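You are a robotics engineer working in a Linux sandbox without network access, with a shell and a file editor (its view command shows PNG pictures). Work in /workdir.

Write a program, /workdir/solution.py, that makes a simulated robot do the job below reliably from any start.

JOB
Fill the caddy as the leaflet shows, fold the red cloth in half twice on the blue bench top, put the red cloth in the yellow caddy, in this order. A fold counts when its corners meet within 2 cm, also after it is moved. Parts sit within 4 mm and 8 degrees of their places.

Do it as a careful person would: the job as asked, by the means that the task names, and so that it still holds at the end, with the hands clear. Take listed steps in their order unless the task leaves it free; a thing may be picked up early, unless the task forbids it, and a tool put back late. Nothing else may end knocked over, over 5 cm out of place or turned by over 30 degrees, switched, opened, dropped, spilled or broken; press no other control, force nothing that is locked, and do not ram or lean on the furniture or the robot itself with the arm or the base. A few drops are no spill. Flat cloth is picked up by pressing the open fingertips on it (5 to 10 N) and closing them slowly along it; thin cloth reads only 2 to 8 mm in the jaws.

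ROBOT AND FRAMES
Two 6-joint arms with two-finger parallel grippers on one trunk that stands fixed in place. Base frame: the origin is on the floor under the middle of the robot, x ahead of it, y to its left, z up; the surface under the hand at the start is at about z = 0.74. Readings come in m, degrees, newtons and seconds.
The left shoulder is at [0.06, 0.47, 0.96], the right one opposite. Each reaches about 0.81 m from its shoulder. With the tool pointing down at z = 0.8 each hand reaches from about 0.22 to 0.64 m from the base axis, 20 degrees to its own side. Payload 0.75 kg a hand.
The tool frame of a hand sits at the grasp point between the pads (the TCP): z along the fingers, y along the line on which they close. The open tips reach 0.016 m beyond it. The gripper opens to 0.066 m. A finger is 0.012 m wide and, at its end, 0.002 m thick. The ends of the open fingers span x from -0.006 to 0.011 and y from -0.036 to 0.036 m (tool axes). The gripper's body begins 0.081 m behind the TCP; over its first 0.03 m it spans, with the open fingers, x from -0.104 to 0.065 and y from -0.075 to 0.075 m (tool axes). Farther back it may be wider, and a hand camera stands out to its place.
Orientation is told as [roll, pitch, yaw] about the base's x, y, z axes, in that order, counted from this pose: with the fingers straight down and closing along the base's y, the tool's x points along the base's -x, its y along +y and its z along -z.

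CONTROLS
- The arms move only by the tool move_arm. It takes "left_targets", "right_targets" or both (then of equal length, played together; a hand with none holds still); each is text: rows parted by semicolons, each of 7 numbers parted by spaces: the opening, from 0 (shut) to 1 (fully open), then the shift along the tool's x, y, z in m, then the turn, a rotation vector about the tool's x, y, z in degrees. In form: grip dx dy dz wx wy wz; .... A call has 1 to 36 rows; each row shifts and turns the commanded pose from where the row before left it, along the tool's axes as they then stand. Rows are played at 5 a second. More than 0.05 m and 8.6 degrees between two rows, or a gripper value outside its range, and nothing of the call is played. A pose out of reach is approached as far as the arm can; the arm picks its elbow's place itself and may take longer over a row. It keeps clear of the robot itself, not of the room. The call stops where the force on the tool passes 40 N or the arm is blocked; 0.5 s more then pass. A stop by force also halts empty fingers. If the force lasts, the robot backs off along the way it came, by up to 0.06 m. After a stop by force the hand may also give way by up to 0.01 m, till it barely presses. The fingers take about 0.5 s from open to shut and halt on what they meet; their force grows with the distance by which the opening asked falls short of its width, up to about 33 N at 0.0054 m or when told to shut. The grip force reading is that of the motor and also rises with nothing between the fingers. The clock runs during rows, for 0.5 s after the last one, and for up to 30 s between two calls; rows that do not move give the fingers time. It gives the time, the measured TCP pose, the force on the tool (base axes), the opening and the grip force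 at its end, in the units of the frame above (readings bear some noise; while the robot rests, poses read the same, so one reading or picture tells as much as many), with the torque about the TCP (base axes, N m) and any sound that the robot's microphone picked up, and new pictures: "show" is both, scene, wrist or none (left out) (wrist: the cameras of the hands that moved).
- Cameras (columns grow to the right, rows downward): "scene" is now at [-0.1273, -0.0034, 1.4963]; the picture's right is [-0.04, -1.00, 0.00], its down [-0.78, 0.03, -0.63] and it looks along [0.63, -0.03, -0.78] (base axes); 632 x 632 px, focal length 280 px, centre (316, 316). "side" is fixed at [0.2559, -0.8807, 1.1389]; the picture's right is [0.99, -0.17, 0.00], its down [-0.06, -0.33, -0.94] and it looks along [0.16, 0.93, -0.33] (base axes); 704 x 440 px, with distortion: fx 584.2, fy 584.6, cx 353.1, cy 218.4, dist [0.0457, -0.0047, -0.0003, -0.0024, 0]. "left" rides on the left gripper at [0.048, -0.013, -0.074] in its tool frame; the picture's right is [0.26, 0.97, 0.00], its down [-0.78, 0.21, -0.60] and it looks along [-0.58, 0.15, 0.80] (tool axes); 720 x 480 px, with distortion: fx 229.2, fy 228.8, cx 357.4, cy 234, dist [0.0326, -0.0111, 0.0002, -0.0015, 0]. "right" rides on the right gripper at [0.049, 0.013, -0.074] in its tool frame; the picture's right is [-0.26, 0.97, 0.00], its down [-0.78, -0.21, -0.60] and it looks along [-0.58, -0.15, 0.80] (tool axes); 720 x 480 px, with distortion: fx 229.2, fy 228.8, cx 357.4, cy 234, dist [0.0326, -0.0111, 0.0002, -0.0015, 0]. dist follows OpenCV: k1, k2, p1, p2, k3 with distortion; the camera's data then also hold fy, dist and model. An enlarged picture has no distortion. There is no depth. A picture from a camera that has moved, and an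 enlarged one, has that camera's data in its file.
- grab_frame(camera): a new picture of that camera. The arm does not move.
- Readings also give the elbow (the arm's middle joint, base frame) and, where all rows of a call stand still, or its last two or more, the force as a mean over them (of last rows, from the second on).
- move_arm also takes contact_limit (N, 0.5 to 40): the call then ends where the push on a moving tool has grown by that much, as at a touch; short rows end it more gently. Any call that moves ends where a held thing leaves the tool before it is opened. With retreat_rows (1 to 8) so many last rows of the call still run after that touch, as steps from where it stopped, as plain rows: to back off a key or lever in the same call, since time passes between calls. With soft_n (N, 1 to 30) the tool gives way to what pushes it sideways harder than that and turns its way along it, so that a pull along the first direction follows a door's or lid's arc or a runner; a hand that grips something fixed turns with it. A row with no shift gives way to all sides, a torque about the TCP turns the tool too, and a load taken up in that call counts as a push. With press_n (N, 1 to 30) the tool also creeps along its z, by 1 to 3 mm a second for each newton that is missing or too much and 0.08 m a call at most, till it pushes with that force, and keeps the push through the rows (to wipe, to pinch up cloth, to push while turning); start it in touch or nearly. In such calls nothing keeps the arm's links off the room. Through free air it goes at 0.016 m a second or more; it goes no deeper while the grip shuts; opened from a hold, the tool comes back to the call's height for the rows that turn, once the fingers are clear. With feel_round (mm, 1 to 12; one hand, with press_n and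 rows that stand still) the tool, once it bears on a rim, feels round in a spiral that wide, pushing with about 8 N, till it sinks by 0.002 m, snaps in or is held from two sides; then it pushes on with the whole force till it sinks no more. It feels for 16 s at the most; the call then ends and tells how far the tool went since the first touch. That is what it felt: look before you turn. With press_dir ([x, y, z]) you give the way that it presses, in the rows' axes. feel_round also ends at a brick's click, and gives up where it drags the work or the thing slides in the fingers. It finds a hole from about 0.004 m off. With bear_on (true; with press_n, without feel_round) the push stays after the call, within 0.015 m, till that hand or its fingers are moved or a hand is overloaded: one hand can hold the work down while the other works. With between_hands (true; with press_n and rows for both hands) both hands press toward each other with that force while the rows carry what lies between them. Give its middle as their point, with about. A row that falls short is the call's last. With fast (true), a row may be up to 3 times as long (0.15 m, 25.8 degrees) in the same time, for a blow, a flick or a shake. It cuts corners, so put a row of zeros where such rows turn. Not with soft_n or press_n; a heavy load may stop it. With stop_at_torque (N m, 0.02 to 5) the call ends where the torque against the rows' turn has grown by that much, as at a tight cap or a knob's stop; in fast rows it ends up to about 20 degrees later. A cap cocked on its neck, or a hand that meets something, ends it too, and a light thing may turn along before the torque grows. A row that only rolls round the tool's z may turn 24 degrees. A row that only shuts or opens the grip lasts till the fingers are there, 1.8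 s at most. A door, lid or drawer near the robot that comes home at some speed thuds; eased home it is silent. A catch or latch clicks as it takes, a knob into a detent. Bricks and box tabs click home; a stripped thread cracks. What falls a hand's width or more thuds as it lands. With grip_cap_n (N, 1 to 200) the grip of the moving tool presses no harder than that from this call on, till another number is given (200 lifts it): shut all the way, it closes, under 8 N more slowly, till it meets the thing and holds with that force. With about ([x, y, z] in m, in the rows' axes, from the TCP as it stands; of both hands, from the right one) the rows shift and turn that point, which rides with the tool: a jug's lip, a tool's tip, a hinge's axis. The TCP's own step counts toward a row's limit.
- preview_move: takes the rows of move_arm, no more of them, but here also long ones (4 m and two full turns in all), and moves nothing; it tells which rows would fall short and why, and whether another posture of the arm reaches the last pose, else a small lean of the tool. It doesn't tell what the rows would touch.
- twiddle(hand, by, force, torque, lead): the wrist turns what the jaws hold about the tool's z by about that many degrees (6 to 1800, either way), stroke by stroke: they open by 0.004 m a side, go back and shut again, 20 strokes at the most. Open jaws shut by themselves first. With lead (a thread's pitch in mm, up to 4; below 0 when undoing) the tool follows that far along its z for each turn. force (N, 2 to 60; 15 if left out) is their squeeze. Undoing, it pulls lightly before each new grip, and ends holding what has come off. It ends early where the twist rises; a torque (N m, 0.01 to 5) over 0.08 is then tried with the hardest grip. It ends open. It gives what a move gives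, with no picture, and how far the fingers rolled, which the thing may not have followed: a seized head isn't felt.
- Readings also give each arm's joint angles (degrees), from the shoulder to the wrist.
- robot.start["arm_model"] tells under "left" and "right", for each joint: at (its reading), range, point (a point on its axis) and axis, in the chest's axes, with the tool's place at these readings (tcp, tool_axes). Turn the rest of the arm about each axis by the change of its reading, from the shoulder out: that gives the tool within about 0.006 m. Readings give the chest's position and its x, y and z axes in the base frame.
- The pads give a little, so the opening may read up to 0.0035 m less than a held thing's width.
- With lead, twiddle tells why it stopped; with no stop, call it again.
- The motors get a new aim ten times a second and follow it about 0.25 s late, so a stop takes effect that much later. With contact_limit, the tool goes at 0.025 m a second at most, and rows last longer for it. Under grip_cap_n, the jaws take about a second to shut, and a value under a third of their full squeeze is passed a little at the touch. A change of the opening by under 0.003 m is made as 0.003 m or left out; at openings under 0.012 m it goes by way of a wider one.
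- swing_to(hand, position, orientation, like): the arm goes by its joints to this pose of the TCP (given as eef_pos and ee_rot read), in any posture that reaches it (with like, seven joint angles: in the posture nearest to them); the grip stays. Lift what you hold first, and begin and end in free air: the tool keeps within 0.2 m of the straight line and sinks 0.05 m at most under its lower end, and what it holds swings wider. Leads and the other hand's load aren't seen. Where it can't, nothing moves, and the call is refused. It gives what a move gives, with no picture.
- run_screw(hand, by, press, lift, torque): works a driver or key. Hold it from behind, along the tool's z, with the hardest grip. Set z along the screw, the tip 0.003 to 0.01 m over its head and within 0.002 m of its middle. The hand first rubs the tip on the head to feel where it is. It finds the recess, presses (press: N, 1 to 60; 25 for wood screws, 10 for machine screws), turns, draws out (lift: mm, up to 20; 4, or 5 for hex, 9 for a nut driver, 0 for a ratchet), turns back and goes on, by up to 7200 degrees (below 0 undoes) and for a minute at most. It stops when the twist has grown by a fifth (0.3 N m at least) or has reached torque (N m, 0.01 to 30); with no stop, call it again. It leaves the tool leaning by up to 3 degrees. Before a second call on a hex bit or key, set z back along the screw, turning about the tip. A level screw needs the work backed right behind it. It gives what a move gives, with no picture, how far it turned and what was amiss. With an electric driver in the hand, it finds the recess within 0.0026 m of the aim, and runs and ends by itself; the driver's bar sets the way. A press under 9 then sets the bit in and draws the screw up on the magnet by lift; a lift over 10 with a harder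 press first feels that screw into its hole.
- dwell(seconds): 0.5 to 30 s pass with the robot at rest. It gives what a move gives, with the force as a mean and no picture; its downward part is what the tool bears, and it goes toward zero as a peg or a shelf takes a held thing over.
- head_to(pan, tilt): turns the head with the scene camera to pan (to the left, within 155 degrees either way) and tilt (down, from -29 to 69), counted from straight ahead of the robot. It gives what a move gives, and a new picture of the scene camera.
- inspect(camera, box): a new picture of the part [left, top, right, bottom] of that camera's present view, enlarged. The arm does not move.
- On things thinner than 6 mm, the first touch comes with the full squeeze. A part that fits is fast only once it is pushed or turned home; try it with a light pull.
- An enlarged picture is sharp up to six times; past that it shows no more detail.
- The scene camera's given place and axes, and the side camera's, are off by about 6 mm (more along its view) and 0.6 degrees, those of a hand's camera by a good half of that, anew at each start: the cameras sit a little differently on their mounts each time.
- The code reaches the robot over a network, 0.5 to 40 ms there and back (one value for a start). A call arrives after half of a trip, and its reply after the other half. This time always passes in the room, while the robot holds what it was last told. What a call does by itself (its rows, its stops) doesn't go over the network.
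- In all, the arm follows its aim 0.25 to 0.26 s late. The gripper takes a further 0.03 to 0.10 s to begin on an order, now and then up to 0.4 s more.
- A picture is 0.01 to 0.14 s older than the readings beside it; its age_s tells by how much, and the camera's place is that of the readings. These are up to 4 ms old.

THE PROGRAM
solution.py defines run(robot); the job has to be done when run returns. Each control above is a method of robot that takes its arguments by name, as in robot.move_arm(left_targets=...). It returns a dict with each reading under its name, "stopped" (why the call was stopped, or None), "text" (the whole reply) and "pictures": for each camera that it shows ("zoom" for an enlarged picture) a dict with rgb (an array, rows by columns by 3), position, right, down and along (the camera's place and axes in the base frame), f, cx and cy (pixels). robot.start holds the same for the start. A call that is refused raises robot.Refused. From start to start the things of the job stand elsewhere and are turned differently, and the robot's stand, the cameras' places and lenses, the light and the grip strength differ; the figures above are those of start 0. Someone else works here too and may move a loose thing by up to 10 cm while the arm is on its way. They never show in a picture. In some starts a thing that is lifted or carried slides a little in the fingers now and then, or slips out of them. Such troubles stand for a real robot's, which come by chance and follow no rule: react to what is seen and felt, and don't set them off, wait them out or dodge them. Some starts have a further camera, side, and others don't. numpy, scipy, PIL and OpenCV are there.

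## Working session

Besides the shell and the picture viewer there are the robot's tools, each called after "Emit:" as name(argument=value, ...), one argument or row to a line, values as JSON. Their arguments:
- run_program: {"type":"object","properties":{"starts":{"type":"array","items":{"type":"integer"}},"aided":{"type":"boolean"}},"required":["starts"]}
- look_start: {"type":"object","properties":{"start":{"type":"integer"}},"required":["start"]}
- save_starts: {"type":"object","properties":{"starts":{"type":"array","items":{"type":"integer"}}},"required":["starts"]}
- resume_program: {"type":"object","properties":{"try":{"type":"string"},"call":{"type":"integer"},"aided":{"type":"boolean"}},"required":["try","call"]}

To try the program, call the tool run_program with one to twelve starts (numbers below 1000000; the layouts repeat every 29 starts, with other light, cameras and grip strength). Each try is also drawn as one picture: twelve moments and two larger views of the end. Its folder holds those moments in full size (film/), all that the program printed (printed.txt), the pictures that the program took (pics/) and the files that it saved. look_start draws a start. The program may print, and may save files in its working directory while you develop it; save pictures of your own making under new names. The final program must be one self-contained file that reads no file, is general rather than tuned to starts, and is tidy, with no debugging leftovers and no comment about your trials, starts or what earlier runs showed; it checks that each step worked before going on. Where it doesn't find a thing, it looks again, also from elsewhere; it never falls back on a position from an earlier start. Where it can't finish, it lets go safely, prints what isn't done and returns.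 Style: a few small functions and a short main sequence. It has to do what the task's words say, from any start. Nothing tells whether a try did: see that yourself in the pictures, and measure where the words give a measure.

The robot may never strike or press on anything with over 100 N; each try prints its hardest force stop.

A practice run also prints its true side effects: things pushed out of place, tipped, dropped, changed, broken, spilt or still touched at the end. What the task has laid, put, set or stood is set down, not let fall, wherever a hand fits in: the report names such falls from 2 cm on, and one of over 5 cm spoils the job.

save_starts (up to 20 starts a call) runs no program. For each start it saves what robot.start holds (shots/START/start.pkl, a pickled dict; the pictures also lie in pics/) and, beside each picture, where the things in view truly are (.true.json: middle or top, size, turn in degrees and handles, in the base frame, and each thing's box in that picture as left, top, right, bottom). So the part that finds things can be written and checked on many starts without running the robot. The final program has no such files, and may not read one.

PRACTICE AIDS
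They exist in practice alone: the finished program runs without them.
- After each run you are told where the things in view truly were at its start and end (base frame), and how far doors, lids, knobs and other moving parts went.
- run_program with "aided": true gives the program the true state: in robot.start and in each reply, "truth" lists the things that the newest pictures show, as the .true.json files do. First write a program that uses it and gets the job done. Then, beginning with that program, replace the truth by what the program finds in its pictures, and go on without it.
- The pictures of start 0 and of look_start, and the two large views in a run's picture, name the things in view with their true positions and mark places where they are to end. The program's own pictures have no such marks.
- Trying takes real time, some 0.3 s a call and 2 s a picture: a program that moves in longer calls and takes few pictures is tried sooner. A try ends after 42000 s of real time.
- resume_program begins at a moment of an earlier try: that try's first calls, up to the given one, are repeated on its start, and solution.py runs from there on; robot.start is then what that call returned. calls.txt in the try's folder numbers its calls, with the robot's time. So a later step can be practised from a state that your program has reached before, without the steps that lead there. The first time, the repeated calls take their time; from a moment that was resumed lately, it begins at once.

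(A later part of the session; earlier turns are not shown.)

Emit:
run_program(
  starts=[116,141,118,121,122,123,125,127,128,130,131,132],
  aided=true,
)

```text
start 116: the program ran to its end; ended at 453 s after 437 calls; force stops 2, the hardest at 40 N; side effects: none; picture: runs/097_start116/film.png
truly, at the start (base frame, m): red capped bottle middle [0.466, -0.406, 0.782], turned 95.0 degrees; green capped bottle middle [0.276, -0.023, 0.782], turned 20.0 degrees; blue capped bottle middle [0.278, -0.134, 0.782], turned -75.0 degrees; purple capped bottle middle [0.255, -0.233, 0.782], turned -173.0 degrees; small spirit bottle middle [0.432, -0.023, 0.785], turned -126.0 degrees; thermometer case middle [0.602, 0.0, 0.807], turned -98.0 degrees; black labelling marker middle [0.609, 0.048, 0.807], turned -98.0 degrees; red cloth middle [0.384, 0.258, 0.741], its own corners [[0.206, 0.435, 0.741], [0.256, 0.056, 0.742], [0.553, 0.086, 0.741], [0.503, 0.464, 0.741]], 100% lying open; blue bench top top [0.56, 0.105, 0.74], turned -90.0 degrees; yellow caddy top [0.455, -0.172, 0.745], turned -90.0 degrees; yellow caddy middle [0.455, -0.2, 0.757], turned -90.0 degrees; pen stand middle [0.606, 0.024, 0.755], turned -98.0 degrees
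truly, at the end (base frame, m): red capped bottle middle [0.356, -0.3, 0.787], turned 116.0 degrees; green capped bottle middle [0.403, -0.3, 0.787], turned -8.0 degrees; blue capped bottle middle [0.45, -0.3, 0.787], turned -109.0 degrees; purple capped bottle middle [0.498, -0.299, 0.787], turned 169.0 degrees; small spirit bottle middle [0.535, -0.3, 0.789], turned -115.0 degrees; thermometer case middle [0.564, -0.283, 0.807], turned -101.0 degrees; black labelling marker middle [0.564, -0.318, 0.808], turned -139.0 degrees; red cloth middle [0.395, 0.184, 0.743], its own corners [[0.464, 0.381, 0.741], [0.419, 0.018, 0.741], [0.458, -0.005, 0.747], [0.469, 0.371, 0.742]], 52% lying open; blue bench top top [0.56, 0.105, 0.74], turned -90.0 degrees; yellow caddy top [0.455, -0.172, 0.745], turned -90.0 degrees; blue cool pack middle [0.31, -0.905, 0.748], turned -6.0 degrees

start 141: the program ran to its end; ended at 421 s after 412 calls; force stops 1, the hardest at 43 N; side effects: none; picture: runs/097_start141/film.png
truly, at the start (base frame, m): red capped bottle middle [0.274, -0.332, 0.782], turned -130.0 degrees; green capped bottle middle [0.273, -0.052, 0.782], turned -88.0 degrees; blue capped bottle middle [0.34, -0.419, 0.782], turned 169.0 degrees; purple capped bottle middle [0.272, -0.188, 0.782], turned 21.0 degrees; small spirit bottle middle [0.237, -0.244, 0.785], turned 54.0 degrees; thermometer case middle [0.599, -0.02, 0.807], turned -84.0 degrees; black labelling marker middle [0.595, 0.028, 0.807], turned -84.0 degrees; red cloth middle [0.403, 0.221, 0.741], its own corners [[0.24, 0.412, 0.741], [0.259, 0.03, 0.742], [0.557, 0.036, 0.741], [0.538, 0.417, 0.741]], 100% lying open; blue bench top top [0.56, 0.105, 0.74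], turned -90.0 degrees; yellow caddy top [0.455, -0.172, 0.745], turned -90.0 degrees; yellow caddy middle [0.455, -0.2, 0.757], turned -90.0 degrees; pen stand middle [0.597, 0.004, 0.755], turned -84.0 degrees; leaflet middle [0.748, 0.189, 0.873], turned -91.0 degrees
truly, at the end (base frame, m): red capped bottle middle [0.355, -0.3, 0.787], turned -130.0 degrees; green capped bottle middle [0.403, -0.3, 0.787], turned -116.0 degrees; blue capped bottle middle [0.45, -0.299, 0.787], turned 179.0 degrees; purple capped bottle middle [0.496, -0.299, 0.787], turned -8.0 degrees; small spirit bottle middle [0.533, -0.3, 0.789], turned 75.0 degrees; thermometer case middle [0.564, -0.283, 0.807], turned -134.0 degrees; black labelling marker middle [0.565, -0.318, 0.808], turned -115.0 degrees; red cloth middle [0.399, 0.188, 0.742], its own corners [[0.466, 0.389, 0.741], [0.47, 0.007, 0.741], [0.47, -0.002, 0.742], [0.47, 0.372, 0.743]], 53% lying open; blue bench top top [0.56, 0.105, 0.74], turned -90.0 degrees; yellow caddy top [0.455, -0.172, 0.745], turned -90.0 degrees; blue cool pack middle [0.31, -0.905, 0.748], turned -6.0 degrees

start 118: the program ran to its end; ended at 643 s after 539 calls; force stops 0; side effects: none; picture: runs/097_start118/film.png
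truly, at the start (base frame, m): red capped bottle middle [0.282, -0.304, 0.782], turned -56.0 degrees; green capped bottle middle [0.397, -0.052, 0.782], turned 5.0 degrees; blue capped bottle middle [0.317, -0.368, 0.782], turned 23.0 degrees; purple capped bottle middle [0.464, -0.014, 0.782], turned 4.0 degrees; small spirit bottle middle [0.246, -0.028, 0.785], turned -48.0 degrees; thermometer case middle [0.563, -0.085, 0.807], turned -83.0 degrees; black labelling marker middle [0.558, -0.037, 0.807], turned -83.0 degrees; red cloth middle [0.399, 0.239, 0.741], its own corners [[0.24, 0.434, 0.741], [0.25, 0.052, 0.742], [0.549, 0.05, 0.741], [0.539, 0.432, 0.741]], 100% lying open; blue bench top top [0.56, 0.105, 0.74], turned -90.0 degrees; yellow caddy top [0.516, -0.311, 0.745], turned 104.0 degrees; yellow caddy middle [0.509, -0.284, 0.757], turned 104.0 degrees; pen stand middle [0.561, -0.061, 0.755], turned -83.0 degrees
truly, at the end (base frame, m): red capped bottle middle [0.606, -0.168, 0.787], turned -62.0 degrees; green capped bottle middle [0.559, -0.174, 0.787], turned 38.0 degrees; blue capped bottle middle [0.513, -0.18, 0.787], turned 80.0 degrees; purple capped bottle middle [0.465, -0.188, 0.787], turned -12.0 degrees; small spirit bottle middle [0.429, -0.193, 0.789], turned -84.0 degrees; thermometer case middle [0.401, -0.215, 0.807], turned -94.0 degrees; black labelling marker middle [0.396, -0.181, 0.808], turned -96.0 degrees; red cloth middle [0.523, -0.309, 0.753], its own corners [[0.445, -0.387, 0.751], [0.456, -0.389, 0.746], [0.441, -0.387, 0.747], [0.452, -0.389, 0.75]], 27% lying open; blue bench top top [0.56, 0.105, 0.74], turned -90.0 degrees; yellow caddy top [0.525, -0.309, 0.745], turned 98.0 degrees; blue cool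 pack middle [0.31, -0.905, 0.748], turned -6.0 degrees

start 121: the program ran to its end; ended at 601 s after 501 calls; force stops 0; side effects: none; picture: runs/097_start121/film.png
truly, at the start (base frame, m): red capped bottle middle [0.425, -0.064, 0.782], turned -15.0 degrees; green capped bottle middle [0.255, -0.274, 0.782], turned 129.0 degrees; blue capped bottle middle [0.324, -0.402, 0.782], turned 24.0 degrees; purple capped bottle middle [0.341, -0.031, 0.782], turned 10.0 degrees; small spirit bottle middle [0.258, -0.141, 0.785], turned -146.0 degrees; thermometer case middle [0.545, -0.059, 0.807], turned -55.0 degrees; black labelling marker middle [0.518, -0.02, 0.807], turned -55.0 degrees; red cloth middle [0.401, 0.272, 0.741], its own corners [[0.262, 0.482, 0.741], [0.234, 0.1, 0.742], [0.531, 0.069, 0.741], [0.559, 0.45, 0.741]], 100% lying open; blue bench top top [0.56, 0.105, 0.74], turned -90.0 degrees; yellow caddy top [0.507, -0.285, 0.745], turned 81.0 degrees; yellow caddy middle [0.511, -0.257, 0.757], turned 81.0 degrees; pen stand middle [0.532, -0.039, 0.755], turned -55.0 degrees
truly, at the end (base frame, m): red capped bottle middle [0.631, -0.183, 0.787], turned -8.0 degrees; green capped bottle middle [0.585, -0.172, 0.787], turned 126.0 degrees; blue capped bottle middle [0.539, -0.162, 0.787], turned 69.0 degrees; purple capped bottle middle [0.493, -0.154, 0.787], turned -16.0 degrees; small spirit bottle middle [0.456, -0.145, 0.789], turned -170.0 degrees; thermometer case middle [0.423, -0.156, 0.807], turned -57.0 degrees; black labelling marker middle [0.431, -0.122, 0.808], turned -59.0 degrees; red cloth middle [0.379, 0.468, 0.747], its own corners [[0.439, 0.373, 0.746], [0.437, 0.38, 0.741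], [0.44, 0.369, 0.743], [0.443, 0.377, 0.745]], 27% lying open; blue bench top top [0.56, 0.105, 0.74], turned -90.0 degrees; yellow caddy top [0.506, -0.287, 0.745], turned 78.0 degrees; blue cool pack middle [0.31, -0.905, 0.748], turned -6.0 degrees

start 122: the program ran to its end; ended at 706 s after 622 calls; force stops 0; side effects: none; picture: runs/097_start122/film.png
truly, at the start (base frame, m): red capped bottle middle [0.347, -0.332, 0.782], turned 48.0 degrees; green capped bottle middle [0.399, -0.254, 0.782], turned -22.0 degrees; blue capped bottle middle [0.354, -0.482, 0.782], turned -89.0 degrees; purple capped bottle middle [0.318, -0.593, 0.782], turned -29.0 degrees; small spirit bottle middle [0.311, -0.209, 0.785], turned -120.0 degrees; thermometer case middle [0.661, -0.174, 0.807], turned -106.0 degrees; black labelling marker middle [0.674, -0.128, 0.807], turned -106.0 degrees; red cloth middle [0.455, 0.02, 0.741], its own corners [[0.285, 0.205, 0.741], [0.318, -0.176, 0.742], [0.616, -0.159, 0.741], [0.583, 0.221, 0.741]], 100% lying open; blue bench top top [0.61, -0.095, 0.74], turned -90.0 degrees; yellow caddy top [0.574, -0.518, 0.745], turned 119.0 degrees; yellow caddy middle [0.56, -0.494, 0.757], turned 119.0 degrees; pen stand middle [0.667, -0.151, 0.755], turned -106.0 degrees
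truly, at the end (base frame, m): red capped bottle middle [0.609, -0.359, 0.787], turned 2.0 degrees; green capped bottle middle [0.567, -0.38, 0.787], turned -65.0 degrees; blue capped bottle middle [0.525, -0.4, 0.787], turned -92.0 degrees; purple capped bottle middle [0.481, -0.42, 0.787], turned 8.0 degrees; small spirit bottle middle [0.448, -0.438, 0.789], turned -172.0 degrees; thermometer case middle [0.428, -0.467, 0.807], turned -141.0 degrees; black labelling marker middle [0.413, -0.434, 0.807], turned -98.0 degrees; red cloth middle [0.566, -0.514, 0.756], its own corners [[0.527, -0.615, 0.754], [0.523, -0.609, 0.746], [0.521, -0.616, 0.748], [0.531, -0.614, 0.75]], 26% lying open; blue bench top top [0.61, -0.095, 0.74], turned -90.0 degrees; yellow caddy top [0.575, -0.518, 0.745], turned 116.0 degrees

start 123: the program ran to its end; ended at 716 s after 638 calls; force stops 0; side effects: none; picture: runs/097_start123/film.png
truly, at the start (base frame, m): red capped bottle middle [0.364, -0.163, 0.782], turned 6.0 degrees; green capped bottle middle [0.26, -0.416, 0.782], turned 12.0 degrees; blue capped bottle middle [0.33, -0.567, 0.782], turned -50.0 degrees; purple capped bottle middle [0.254, -0.259, 0.782], turned 51.0 degrees; small spirit bottle middle [0.254, -0.187, 0.785], turned 55.0 degrees; thermometer case middle [0.611, -0.166, 0.807], turned -107.0 degrees; black labelling marker middle [0.625, -0.12, 0.807], turned -107.0 degrees; red cloth middle [0.384, 0.06, 0.741], its own corners [[0.226, 0.256, 0.741], [0.234, -0.127, 0.742], [0.533, -0.13, 0.741], [0.525, 0.252, 0.741]], 100% lying open; blue bench top top [0.56, -0.045, 0.74], turned -90.0 degrees; yellow caddy top [0.455, -0.322, 0.745], turned -90.0 degrees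; yellow caddy middle [0.455, -0.35, 0.757], turned -90.0 degrees; pen stand middle [0.618, -0.143, 0.755], turned -107.0 degrees; leaflet middle [0.754, 0.155, 0.873], turned -92.0 degrees
truly, at the end (base frame, m): red capped bottle middle [0.36, -0.465, 0.787], turned -39.0 degrees; green capped bottle middle [0.407, -0.464, 0.787], turned 7.0 degrees; blue capped bottle middle [0.454, -0.462, 0.787], turned -21.0 degrees; purple capped bottle middle [0.5, -0.461, 0.787], turned 4.0 degrees; small spirit bottle middle [0.536, -0.459, 0.789], turned -51.0 degrees; thermometer case middle [0.566, -0.441, 0.807], turned -144.0 degrees; black labelling marker middle [0.567, -0.476, 0.807], turned -122.0 degrees; red cloth middle [0.467, -0.322, 0.756], its own corners [[0.541, -0.253, 0.758], [0.524, -0.255, 0.746], [0.547, -0.242, 0.747], [0.529, -0.244, 0.759]], 26% lying open; blue bench top top [0.56, -0.045, 0.74], turned -90.0 degrees; yellow caddy top [0.454, -0.333, 0.745], turned -88.0 degrees; yellow caddy middle [0.455, -0.361, 0.757], turned -88.0 degrees

start 125: the program ran to its end; ended at 720 s after 606 calls; force stops 0; side effects: none; picture: runs/097_start125/film.png
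truly, at the start (base frame, m): red capped bottle middle [0.308, -0.341, 0.782], turned 22.0 degrees; green capped bottle middle [0.327, -0.114, 0.782], turned 60.0 degrees; blue capped bottle middle [0.295, -0.469, 0.782], turned -121.0 degrees; purple capped bottle middle [0.396, -0.117, 0.782], turned -16.0 degrees; small spirit bottle middle [0.231, -0.137, 0.785], turned 102.0 degrees; thermometer case middle [0.635, -0.163, 0.807], turned -106.0 degrees; black labelling marker middle [0.648, -0.116, 0.807], turned -106.0 degrees; red cloth middle [0.41, 0.104, 0.741], its own corners [[0.246, 0.295, 0.741], [0.266, -0.088, 0.742], [0.565, -0.081, 0.741], [0.545, 0.301, 0.741]], 100% lying open; blue bench top top [0.56, 0.005, 0.74], turned -90.0 degrees; yellow caddy top [0.524, -0.359, 0.745], turned 179.0 degrees; yellow caddy middle [0.496, -0.358, 0.757], turned 179.0 degrees
truly, at the end (base frame, m): red capped bottle middle [0.397, -0.256, 0.787], turned 16.0 degrees; green capped bottle middle [0.395, -0.303, 0.787], turned 25.0 degrees; blue capped bottle middle [0.394, -0.35, 0.787], turned -93.0 degrees; purple capped bottle middle [0.393, -0.397, 0.787], turned -47.0 degrees; small spirit bottle middle [0.392, -0.434, 0.789], turned 43.0 degrees; thermometer case middle [0.408, -0.466, 0.807], turned -103.0 degrees; black labelling marker middle [0.374, -0.464, 0.807], turned -125.0 degrees; red cloth middle [0.526, -0.368, 0.757], its own corners [[0.594, -0.453, 0.75], [0.585, -0.445, 0.746], [0.587, -0.454, 0.747], [0.595, -0.449, 0.749]], 25% lying open; blue bench top top [0.56, 0.005, 0.74], turned -90.0 degrees; yellow caddy top [0.522, -0.359, 0.745], turned 178.0 degrees

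start 127: the program ran to its end; ended at 721 s after 594 calls; force stops 1, the hardest at 40 N; side effects: none; picture: runs/097_start127/film.png
truly, at the start (base frame, m): red capped bottle middle [0.441, -0.057, 0.782], turned 107.0 degrees; green capped bottle middle [0.527, -0.088, 0.782], turned 82.0 degrees; blue capped bottle middle [0.258, -0.264, 0.782], turned -56.0 degrees; purple capped bottle middle [0.278, -0.095, 0.782], turned -170.0 degrees; small spirit bottle middle [0.366, -0.072, 0.785], turned -2.0 degrees; thermometer case middle [0.599, -0.009, 0.807], turned -98.0 degrees; black labelling marker middle [0.605, 0.039, 0.807], turned -98.0 degrees; red cloth middle [0.384, 0.208, 0.741], its own corners [[0.218, 0.397, 0.741], [0.242, 0.015, 0.742], [0.54, 0.025, 0.741], [0.517, 0.406, 0.741]], 100% lying open; blue bench top top [0.56, 0.105, 0.74], turned -90.0 degrees; yellow caddy top [0.48, -0.325, 0.745], turned 110.0 degrees; yellow caddy middle [0.471, -0.299, 0.757], turned 110.0 degrees; pen stand middle [0.602, 0.015, 0.755], turned -98.0 degrees; leaflet middle [0.757, 0.182, 0.873], turned -92.0 degrees
truly, at the end (base frame, m): red capped bottle middle [0.536, -0.171, 0.787], turned 133.0 degrees; green capped bottle middle [0.492, -0.186, 0.787], turned 122.0 degrees; blue capped bottle middle [0.446, -0.2, 0.787], turned -24.0 degrees; purple capped bottle middle [0.402, -0.216, 0.787], turned 171.0 degrees; small spirit bottle middle [0.367, -0.227, 0.789], turned -11.0 degrees; thermometer case middle [0.344, -0.253, 0.807], turned -106.0 degrees; black labelling marker middle [0.334, -0.219, 0.808], turned -130.0 degrees; red cloth middle [0.43, 0.472, 0.747], its own corners [[0.353, 0.553, 0.746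], [0.353, 0.549, 0.741], [0.35, 0.56, 0.742], [0.346, 0.545, 0.745]], 28% lying open; blue bench top top [0.56, 0.105, 0.74], turned -90.0 degrees; yellow caddy top [0.482, -0.324, 0.745], turned 108.0 degrees; blue cool pack middle [0.31, -0.905, 0.748], turned -6.0 degrees

start 128: the program ran to its end; ended at 704 s after 598 calls; force stops 0; side effects: none; picture: runs/097_start128/film.png
truly, at the start (base frame, m): red capped bottle middle [0.269, -0.446, 0.782], turned -63.0 degrees; green capped bottle middle [0.274, -0.356, 0.782], turned -107.0 degrees; blue capped bottle middle [0.263, -0.554, 0.782], turned -49.0 degrees; purple capped bottle middle [0.42, -0.227, 0.782], turned 9.0 degrees; small spirit bottle middle [0.35, -0.222, 0.785], turned 122.0 degrees; thermometer case middle [0.643, -0.229, 0.807], turned -94.0 degrees; black labelling marker middle [0.646, -0.181, 0.807], turned -94.0 degrees; red cloth middle [0.415, 0.072, 0.741], its own corners [[0.259, 0.269, 0.741], [0.263, -0.113, 0.742], [0.562, -0.119, 0.741], [0.558, 0.263, 0.741]], 100% lying open; blue bench top top [0.56, -0.095, 0.74], turned -90.0 degrees; yellow caddy top [0.467, -0.477, 0.745], turned 75.0 degrees; yellow caddy middle [0.474, -0.45, 0.757], turned 75.0 degrees; leaflet middle [0.682, 0.089, 0.873], turned -89.0 degrees; pen stand middle [0.645, -0.205, 0.755], turned -94.0 degrees
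truly, at the end (base frame, m): red capped bottle middle [0.603, -0.387, 0.787], turned -23.0 degrees; green capped bottle middle [0.557, -0.374, 0.787], turned -85.0 degrees; blue capped bottle middle [0.511, -0.36, 0.787], turned 21.0 degrees; purple capped bottle middle [0.466, -0.347, 0.787], turned -4.0 degrees; small spirit bottle middle [0.43, -0.336, 0.789], turned 108.0 degrees; thermometer case middle [0.397, -0.346, 0.807], turned -103.0 degrees; black labelling marker middle [0.407, -0.312, 0.808], turned -96.0 degrees; red cloth middle [0.467, 0.431, 0.756], its own corners [[0.48, 0.339, 0.77], [0.434, 0.433, 0.765], [0.416, 0.439, 0.776], [0.425, 0.389, 0.784]], 18% lying open; blue bench top top [0.56, -0.095, 0.74], turned -90.0 degrees; yellow caddy top [0.471, -0.482, 0.745], turned 74.0 degrees; yellow caddy middle [0.479, -0.455, 0.757], turned 74.0 degrees

start 130: the program ran to its end; ended at 658 s after 593 calls; force stops 0; side effects: none; picture: runs/097_start130/film.png
truly, at the start (base frame, m): red capped bottle middle [0.285, -0.339, 0.782], turned -99.0 degrees; green capped bottle middle [0.22, -0.378, 0.782], turned 176.0 degrees; blue capped bottle middle [0.285, -0.238, 0.782], turned -159.0 degrees; purple capped bottle middle [0.408, -0.484, 0.782], turned 85.0 degrees; small spirit bottle middle [0.252, -0.16, 0.785], turned 67.0 degrees; thermometer case middle [0.606, -0.09, 0.807], turned -92.0 degrees; black labelling marker middle [0.608, -0.042, 0.807], turned -92.0 degrees; red cloth middle [0.387, 0.146, 0.741], its own corners [[0.242, 0.352, 0.741], [0.225, -0.031, 0.742], [0.523, -0.053, 0.741], [0.54, 0.328, 0.741]], 100% lying open; blue bench top top [0.56, 0.005, 0.74], turned -90.0 degrees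; yellow caddy top [0.455, -0.272, 0.745], turned -90.0 degrees; yellow caddy middle [0.455, -0.3, 0.757], turned -90.0 degrees; pen stand middle [0.607, -0.066, 0.755], turned -92.0 degrees
truly, at the end (base frame, m): red capped bottle middle [0.36, -0.397, 0.787], turned -122.0 degrees; green capped bottle middle [0.406, -0.395, 0.787], turned 155.0 degrees; blue capped bottle middle [0.453, -0.395, 0.787], turned 162.0 degrees; purple capped bottle middle [0.5, -0.394, 0.787], turned 98.0 degrees; small spirit bottle middle [0.536, -0.393, 0.789], turned -31.0 degrees; thermometer case middle [0.566, -0.375, 0.807], turned -129.0 degrees; black labelling marker middle [0.566, -0.411, 0.808], turned -100.0 degrees; red cloth middle [0.468, -0.273, 0.754], its own corners [[0.544, -0.187, 0.751], [0.536, -0.196, 0.746], [0.548, -0.198, 0.746], [0.543, -0.189, 0.749]], 26% lying open; blue bench top top [0.56, 0.005, 0.74], turned -90.0 degrees; yellow caddy top [0.456, -0.267, 0.745], turned -89.0 degrees

start 131: the program ran to its end; ended at 619 s after 547 calls; force stops 0; side effects: none; picture: runs/097_start131/film.png
truly, at the start (base frame, m): red capped bottle middle [0.269, -0.39, 0.782], turned 78.0 degrees; green capped bottle middle [0.504, -0.156, 0.782], turned 27.0 degrees; blue capped bottle middle [0.258, -0.124, 0.782], turned -127.0 degrees; purple capped bottle middle [0.266, -0.27, 0.782], turned -100.0 degrees; small spirit bottle middle [0.333, -0.142, 0.785], turned -177.0 degrees; thermometer case middle [0.601, -0.099, 0.807], turned -97.0 degrees; black labelling marker middle [0.606, -0.051, 0.807], turned -97.0 degrees; red cloth middle [0.405, 0.165, 0.741], its own corners [[0.226, 0.342, 0.741], [0.277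, -0.037, 0.742], [0.574, -0.007, 0.741], [0.524, 0.372, 0.741]], 100% lying open; blue bench top top [0.56, 0.005, 0.74], turned -90.0 degrees; yellow caddy top [0.47, -0.416, 0.745], turned 52.0 degrees; yellow caddy middle [0.487, -0.394, 0.757], turned 52.0 degrees; pen stand middle [0.603, -0.075, 0.755], turned -97.0 degrees
truly, at the end (base frame, m): red capped bottle middle [0.628, -0.378, 0.787], turned 84.0 degrees; green capped bottle middle [0.593, -0.347, 0.787], turned 15.0 degrees; blue capped bottle middle [0.557, -0.316, 0.787], turned -158.0 degrees; purple capped bottle middle [0.521, -0.285, 0.787], turned -133.0 degrees; small spirit bottle middle [0.494, -0.261, 0.789], turned 159.0 degrees; thermometer case middle [0.459, -0.255, 0.807], turned -111.0 degrees; black labelling marker middle [0.482, -0.228, 0.808], turned -120.0 degrees; red cloth middle [0.459, -0.407, 0.755], its own corners [[0.347, -0.418, 0.753], [0.358, -0.426, 0.746], [0.348, -0.417, 0.746], [0.354, -0.422, 0.75]], 26% lying open; blue bench top top [0.56, 0.005, 0.74], turned -90.0 degrees; yellow caddy top [0.47, -0.411, 0.745], turned 50.0 degrees

start 132: the program ran to its end; ended at 210 s after 214 calls; force stops 0; side effects: caddy spirit broken; picture: runs/097_start132/film.png
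truly, at the start (base frame, m): red capped bottle middle [0.245, -0.377, 0.782], turned -179.0 degrees; green capped bottle middle [0.29, -0.186, 0.782], turned -55.0 degrees; blue capped bottle middle [0.268, -0.467, 0.782], turned 67.0 degrees; purple capped bottle middle [0.285, -0.256, 0.782], turned -70.0 degrees; small spirit bottle middle [0.296, -0.33, 0.785], turned 51.0 degrees; thermometer case middle [0.594, -0.124, 0.807], turned -88.0 degrees; black labelling marker middle [0.593, -0.076, 0.807], turned -88.0 degrees; red cloth middle [0.383, 0.118, 0.741], its own corners [[0.239, 0.324, 0.741], [0.221, -0.058, 0.742], [0.518, -0.081, 0.741], [0.537, 0.3, 0.741]], 100% lying open; blue bench top top [0.56, 0.005, 0.74], turned -90.0 degrees; yellow caddy top [0.521, -0.32, 0.745], turned -121.0 degrees; pen stand middle [0.593, -0.1, 0.755], turned -88.0 degrees; yellow caddy middle [0.507, -0.344, 0.757], turned -121.0 degrees; leaflet middle [0.765, 0.106, 0.873], turned -94.0 degrees
truly, at the end (base frame, m): red capped bottle middle [0.371, -0.379, 0.787], turned 171.0 degrees; green capped bottle middle [0.411, -0.403, 0.787], turned -94.0 degrees; blue capped bottle middle [0.452, -0.427, 0.787], turned 76.0 degrees; purple capped bottle middle [0.492, -0.451, 0.787], turned -107.0 degrees; small spirit bottle middle [12.813, -47.728, -59.988], turned -112.0 degrees; thermometer case middle [0.594, -0.124, 0.807], turned -88.0 degrees; black labelling marker middle [0.593, -0.076, 0.807], turned -88.0 degrees; red cloth middle [0.383, 0.118, 0.741], its own corners [[0.239, 0.324, 0.741], [0.221, -0.058, 0.742], [0.518, -0.081, 0.741], [0.537, 0.3, 0.741]], 100% lying open; blue bench top top [0.56, 0.005, 0.74], turned -90.0 degrees; yellow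 caddy top [0.521, -0.32, 0.745], turned -121.0 degrees
```

```bash
cd /workdir; python3 sm.py 097
```

```text
116 L0 ~th1 <fingers missed the marker> ~ma1 FILL@361 {400.9 stopped in row 8 (right hand): the} Q-7/-5 f1:11/46 {445.5 stopped in row 4 (left hand): the } {451.9 stopped in row 2 (left hand): the } Stopped, because stopped in row 4 (left hand): the force on the tool p
118 L2 %gr+ FILL@298 {321.1 stopped in row 8 (right hand): the} Q2/3 f1:16/15 d[4,4] f2:16 2h turn:15 hang:14 laid:14 in:13 bay:13 2h bay:15 The job is done.
121 L5 %pu+ %bl+ %re+ {208.7 stopped in row 5 (right hand): the} <ped in row 5 (right hand): the held thing left> FILL@321 Q6/-5 f1:13/11 d[2,1] f2:12 2h <cloth isn't where it was> <cloth isn't where it was> <cloth isn't where it was> 2h Stopped, because the step 'turn cloth' doesn't work
122 L6 {185.0 stopped in row 7 (right hand): the} <ped in row 7 (right hand): the held thing left> %sp+ ~th1 ~ma1 FILL@361 Q8/2 f1:13/12 d[1,-3] f2:13 1h turn:13 hang:16 laid:16 in:12 bay:12 2h bay:11 The job is done.
123 L7 %th+ FILL@279 {305.4 stopped in row 3 (right hand): the} {308.0 stopped in row 6 (right hand): the} Q-8/10 Q-7/-39 {412.4 stopped in row 4 (right hand): the} Q-8/3 f1:21/21 d[0,4] f2:19 2h turn:20 hang:31 laid:31 in:25 bay:25 1h bay:26 The job is done.
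125 L9 ~ma0 FILL@301 Q0/0 f1:17/11 d[3,-1] f2:12 3h turn:13 hang:13 laid:14 in:11 bay:11 4h bay:13 The job is done.
127 L11 %re+ %sp- %sp- ~th0 ~ma1 FILL@435 Q6/1 f1:18/11 d[3,4] f2:15 2h turn:16 {660.8 stopped in row 5 (left hand): the } 2h Stopped, because stopped in row 5 (left hand): the force on the tool p
128 L12 %gr+ %re+ %th- FILL@331 {353.0 stopped in row 4 (right hand): the} Q4/-8 f1:14/13 d[4,1] f2:14 1h turn:14 hang:57 <left hand can't reach [ 0.38 -0.21  1.07]> {596.2 stopped in row 8 (left hand): the } bay:119 <cloth isn't where it was> bay:119 <cloth isn't where it was> bay:119 1h <fingers missed the caddy's wall> 2h Stopped, because the step 'lay in' doesn't work
130 L14 %gr+ ~ma1 FILL@329 {352.8 stopped in row 6 (left hand): the } Q-4/-7 f1:12/10 d[8,1] f2:12 1h turn:12 hang:18 laid:18 in:13 bay:13 2h bay:13 The job is done.
131 L15 %re+ %sp+ ~ma0 FILL@325 {347.2 stopped in row 8 (left hand): the } Q-13/-11 f1:13/11 d[2,4] f2:13 1h turn:12 hang:15 laid:15 in:14 bay:14 1h bay:15 The job is done.
132 L16 {172.3 stopped in row 6 (right hand): the} <ped in row 6 (right hand): the held thing left> {187.8 stopped in row 6 (right hand): the} <ped in row 6 (right hand): the held thing left> Stopped, because the spirit isn't seen standing anywhere
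141 L25 ~th0 ~ma2 FILL@340 Q-6/-5 f1:18/9 {416.8 stopped in row 5 (left hand): the } Stopped, because stopped in row 5 (left hand): the force on the tool p
```

```bash
cd /workdir && ls && wc -l src/*.py && python3 sm.py 097 | cut -c1-420
```

```text
__pycache__
c1.sh
c2.sh
ed.py
f1.py
gr.sh
held.pkl
k1.py
k2.py
lab.pkl
lay.py
lg.sh
lg2.sh
lib.py
m2.py
m3.py
m4.py
m5.py
m6.py
m7.py
mk.sh
mkf.sh
mont.py
pics
q
queue.txt
rq.py
runs
shots
sm.py
solution.py
src
src_old
start0
strip.py
t1.py
t10.py
t11.py
t12.py
t13.py
t14.py
t15.py
t16.py
t17.py
t18.py
t19.py
t2.py
t20.py
t21.py
t22.py
t23.py
t24.py
t25.py
t26.py
t27.py
t28.py
t29.py
t3.py
t30.py
t31.py
t32.py
t4.py
t5.py
t6.py
t7.py
t8.py
t9.py
tr.py
v
   114 src/a_base.py
   106 src/b_item.py
   244 src/b_view.py
   376 src/c_arm.py
   305 src/d_fill.py
    24 src/e1.py
    11 src/e10.py
     6 src/e11.py
    12 src/e12.py
     7 src/e13.py
    14 src/e14.py
    15 src/e15.py
    23 src/e16.py
     5 src/e17.py
     5 src/e18.py
    35 src/e19.py
    23 src/e2.py
    23 src/e20.py
     6 src/e21.py
     6 src/e22.py
     6 src/e23.py
     6 src/e24.py
    29 src/e3.py
    22 src/e4.py
    41 src/e5.py
    40 src/e6.py
    16 src/e7.py
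    20 src/e8.py
    32 src/e9.py
    98 src/e_haul.py
   347 src/f_fold.py
     7 src/g1.py
     7 src/g2.py
    12 src/g3.py
   100 src/g_main.py
    13 src/h1.py
    43 src/h2.py
    35 src/h3.py
    30 src/h4.py
    14 src/h5.py
    25 src/i1.py
     1 src/i2.py
    29 src/p_cloth.py
    52 src/q_cloth.py
     4 src/r1.py
     4 src/r2.py
     6 src/r3.py
     5 src/r4.py
    40 src/s_cloth.py
   117 src/t_cloth.py
    43 src/u_cloth.py
    31 src/v_cloth.py
    73 src/vis0.py
    82 src/w_cloth.py
   162 src/x_cloth.py
    64 src/x_dev.py
    47 src/x_dev2.py
     9 src/x_resume.py
    63 src/xlib.py
    53 src/y_cloth.py
    54 src/z_cloth.py
  3242 total
116 L0 ~th1 <fingers missed the marker> ~ma1 FILL@361 {400.9 stopped in row 8 (right hand): the} Q-7/-5 f1:11/46 {445.5 stopped in row 4 (left hand): the } {451.9 stopped in row 2 (left hand): the } Stopped, because stopped in row 4 (left hand): the force on the tool p
118 L2 %gr+ FILL@298 {321.1 stopped in row 8 (right hand): the} Q2/3 f1:16/15 d[4,4] f2:16 2h turn:15 hang:14 laid:14 in:13 bay:13 2h bay:15 The job is done.
121 L5 %pu+ %bl+ %re+ {208.7 stopped in row 5 (right hand): the} <ped in row 5 (right hand): the held thing left> FILL@321 Q6/-5 f1:13/11 d[2,1] f2:12 2h <cloth isn't where it was> <cloth isn't where it was> <cloth isn't where it was> 2h Stopped, because the step 'turn cloth' doesn't work
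122 L6 {185.0 stopped in row 7 (right hand): the} <ped in row 7 (right hand): the held thing left> %sp+ ~th1 ~ma1 FILL@361 Q8/2 f1:13/12 d[1,-3] f2:13 1h turn:13 hang:16 laid:16 in:12 bay:12 2h bay:11 The job is done.
123 L7 %th+ FILL@279 {305.4 stopped in row 3 (right hand): the} {308.0 stopped in row 6 (right hand): the} Q-8/10 Q-7/-39 {412.4 stopped in row 4 (right hand): the} Q-8/3 f1:21/21 d[0,4] f2:19 2h turn:20 hang:31 laid:31 in:25 bay:25 1h bay:26 The job is done.
125 L9 ~ma0 FILL@301 Q0/0 f1:17/11 d[3,-1] f2:12 3h turn:13 hang:13 laid:14 in:11 bay:11 4h bay:13 The job is done.
127 L11 %re+ %sp- %sp- ~th0 ~ma1 FILL@435 Q6/1 f1:18/11 d[3,4] f2:15 2h turn:16 {660.8 stopped in row 5 (left hand): the } 2h Stopped, because stopped in row 5 (left hand): the force on the tool p
128 L12 %gr+ %re+ %th- FILL@331 {353.0 stopped in row 4 (right hand): the} Q4/-8 f1:14/13 d[4,1] f2:14 1h turn:14 hang:57 <left hand can't reach [ 0.38 -0.21  1.07]> {596.2 stopped in row 8 (left hand): the } bay:119 <cloth isn't where it was> bay:119 <cloth isn't where it was> bay:119 1h <fingers missed the caddy's wall> 2h Stopped, because the step 'lay in' doesn't work
130 L14 %gr+ ~ma1 FILL@329 {352.8 stopped in row 6 (left hand): the } Q-4/-7 f1:12/10 d[8,1] f2:12 1h turn:12 hang:18 laid:18 in:13 bay:13 2h bay:13 The job is done.
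131 L15 %re+ %sp+ ~ma0 FILL@325 {347.2 stopped in row 8 (left hand): the } Q-13/-11 f1:13/11 d[2,4] f2:13 1h turn:12 hang:15 laid:15 in:14 bay:14 1h bay:15 The job is done.
132 L16 {172.3 stopped in row 6 (right hand): the} <ped in row 6 (right hand): the held thing left> {187.8 stopped in row 6 (right hand): the} <ped in row 6 (right hand): the held thing left> Stopped, because the spirit isn't seen standing anywhere
141 L25 ~th0 ~ma2 FILL@340 Q-6/-5 f1:18/9 {416.8 stopped in row 5 (left hand): the } Stopped, because stopped in row 5 (left hand): the force on the tool p
```

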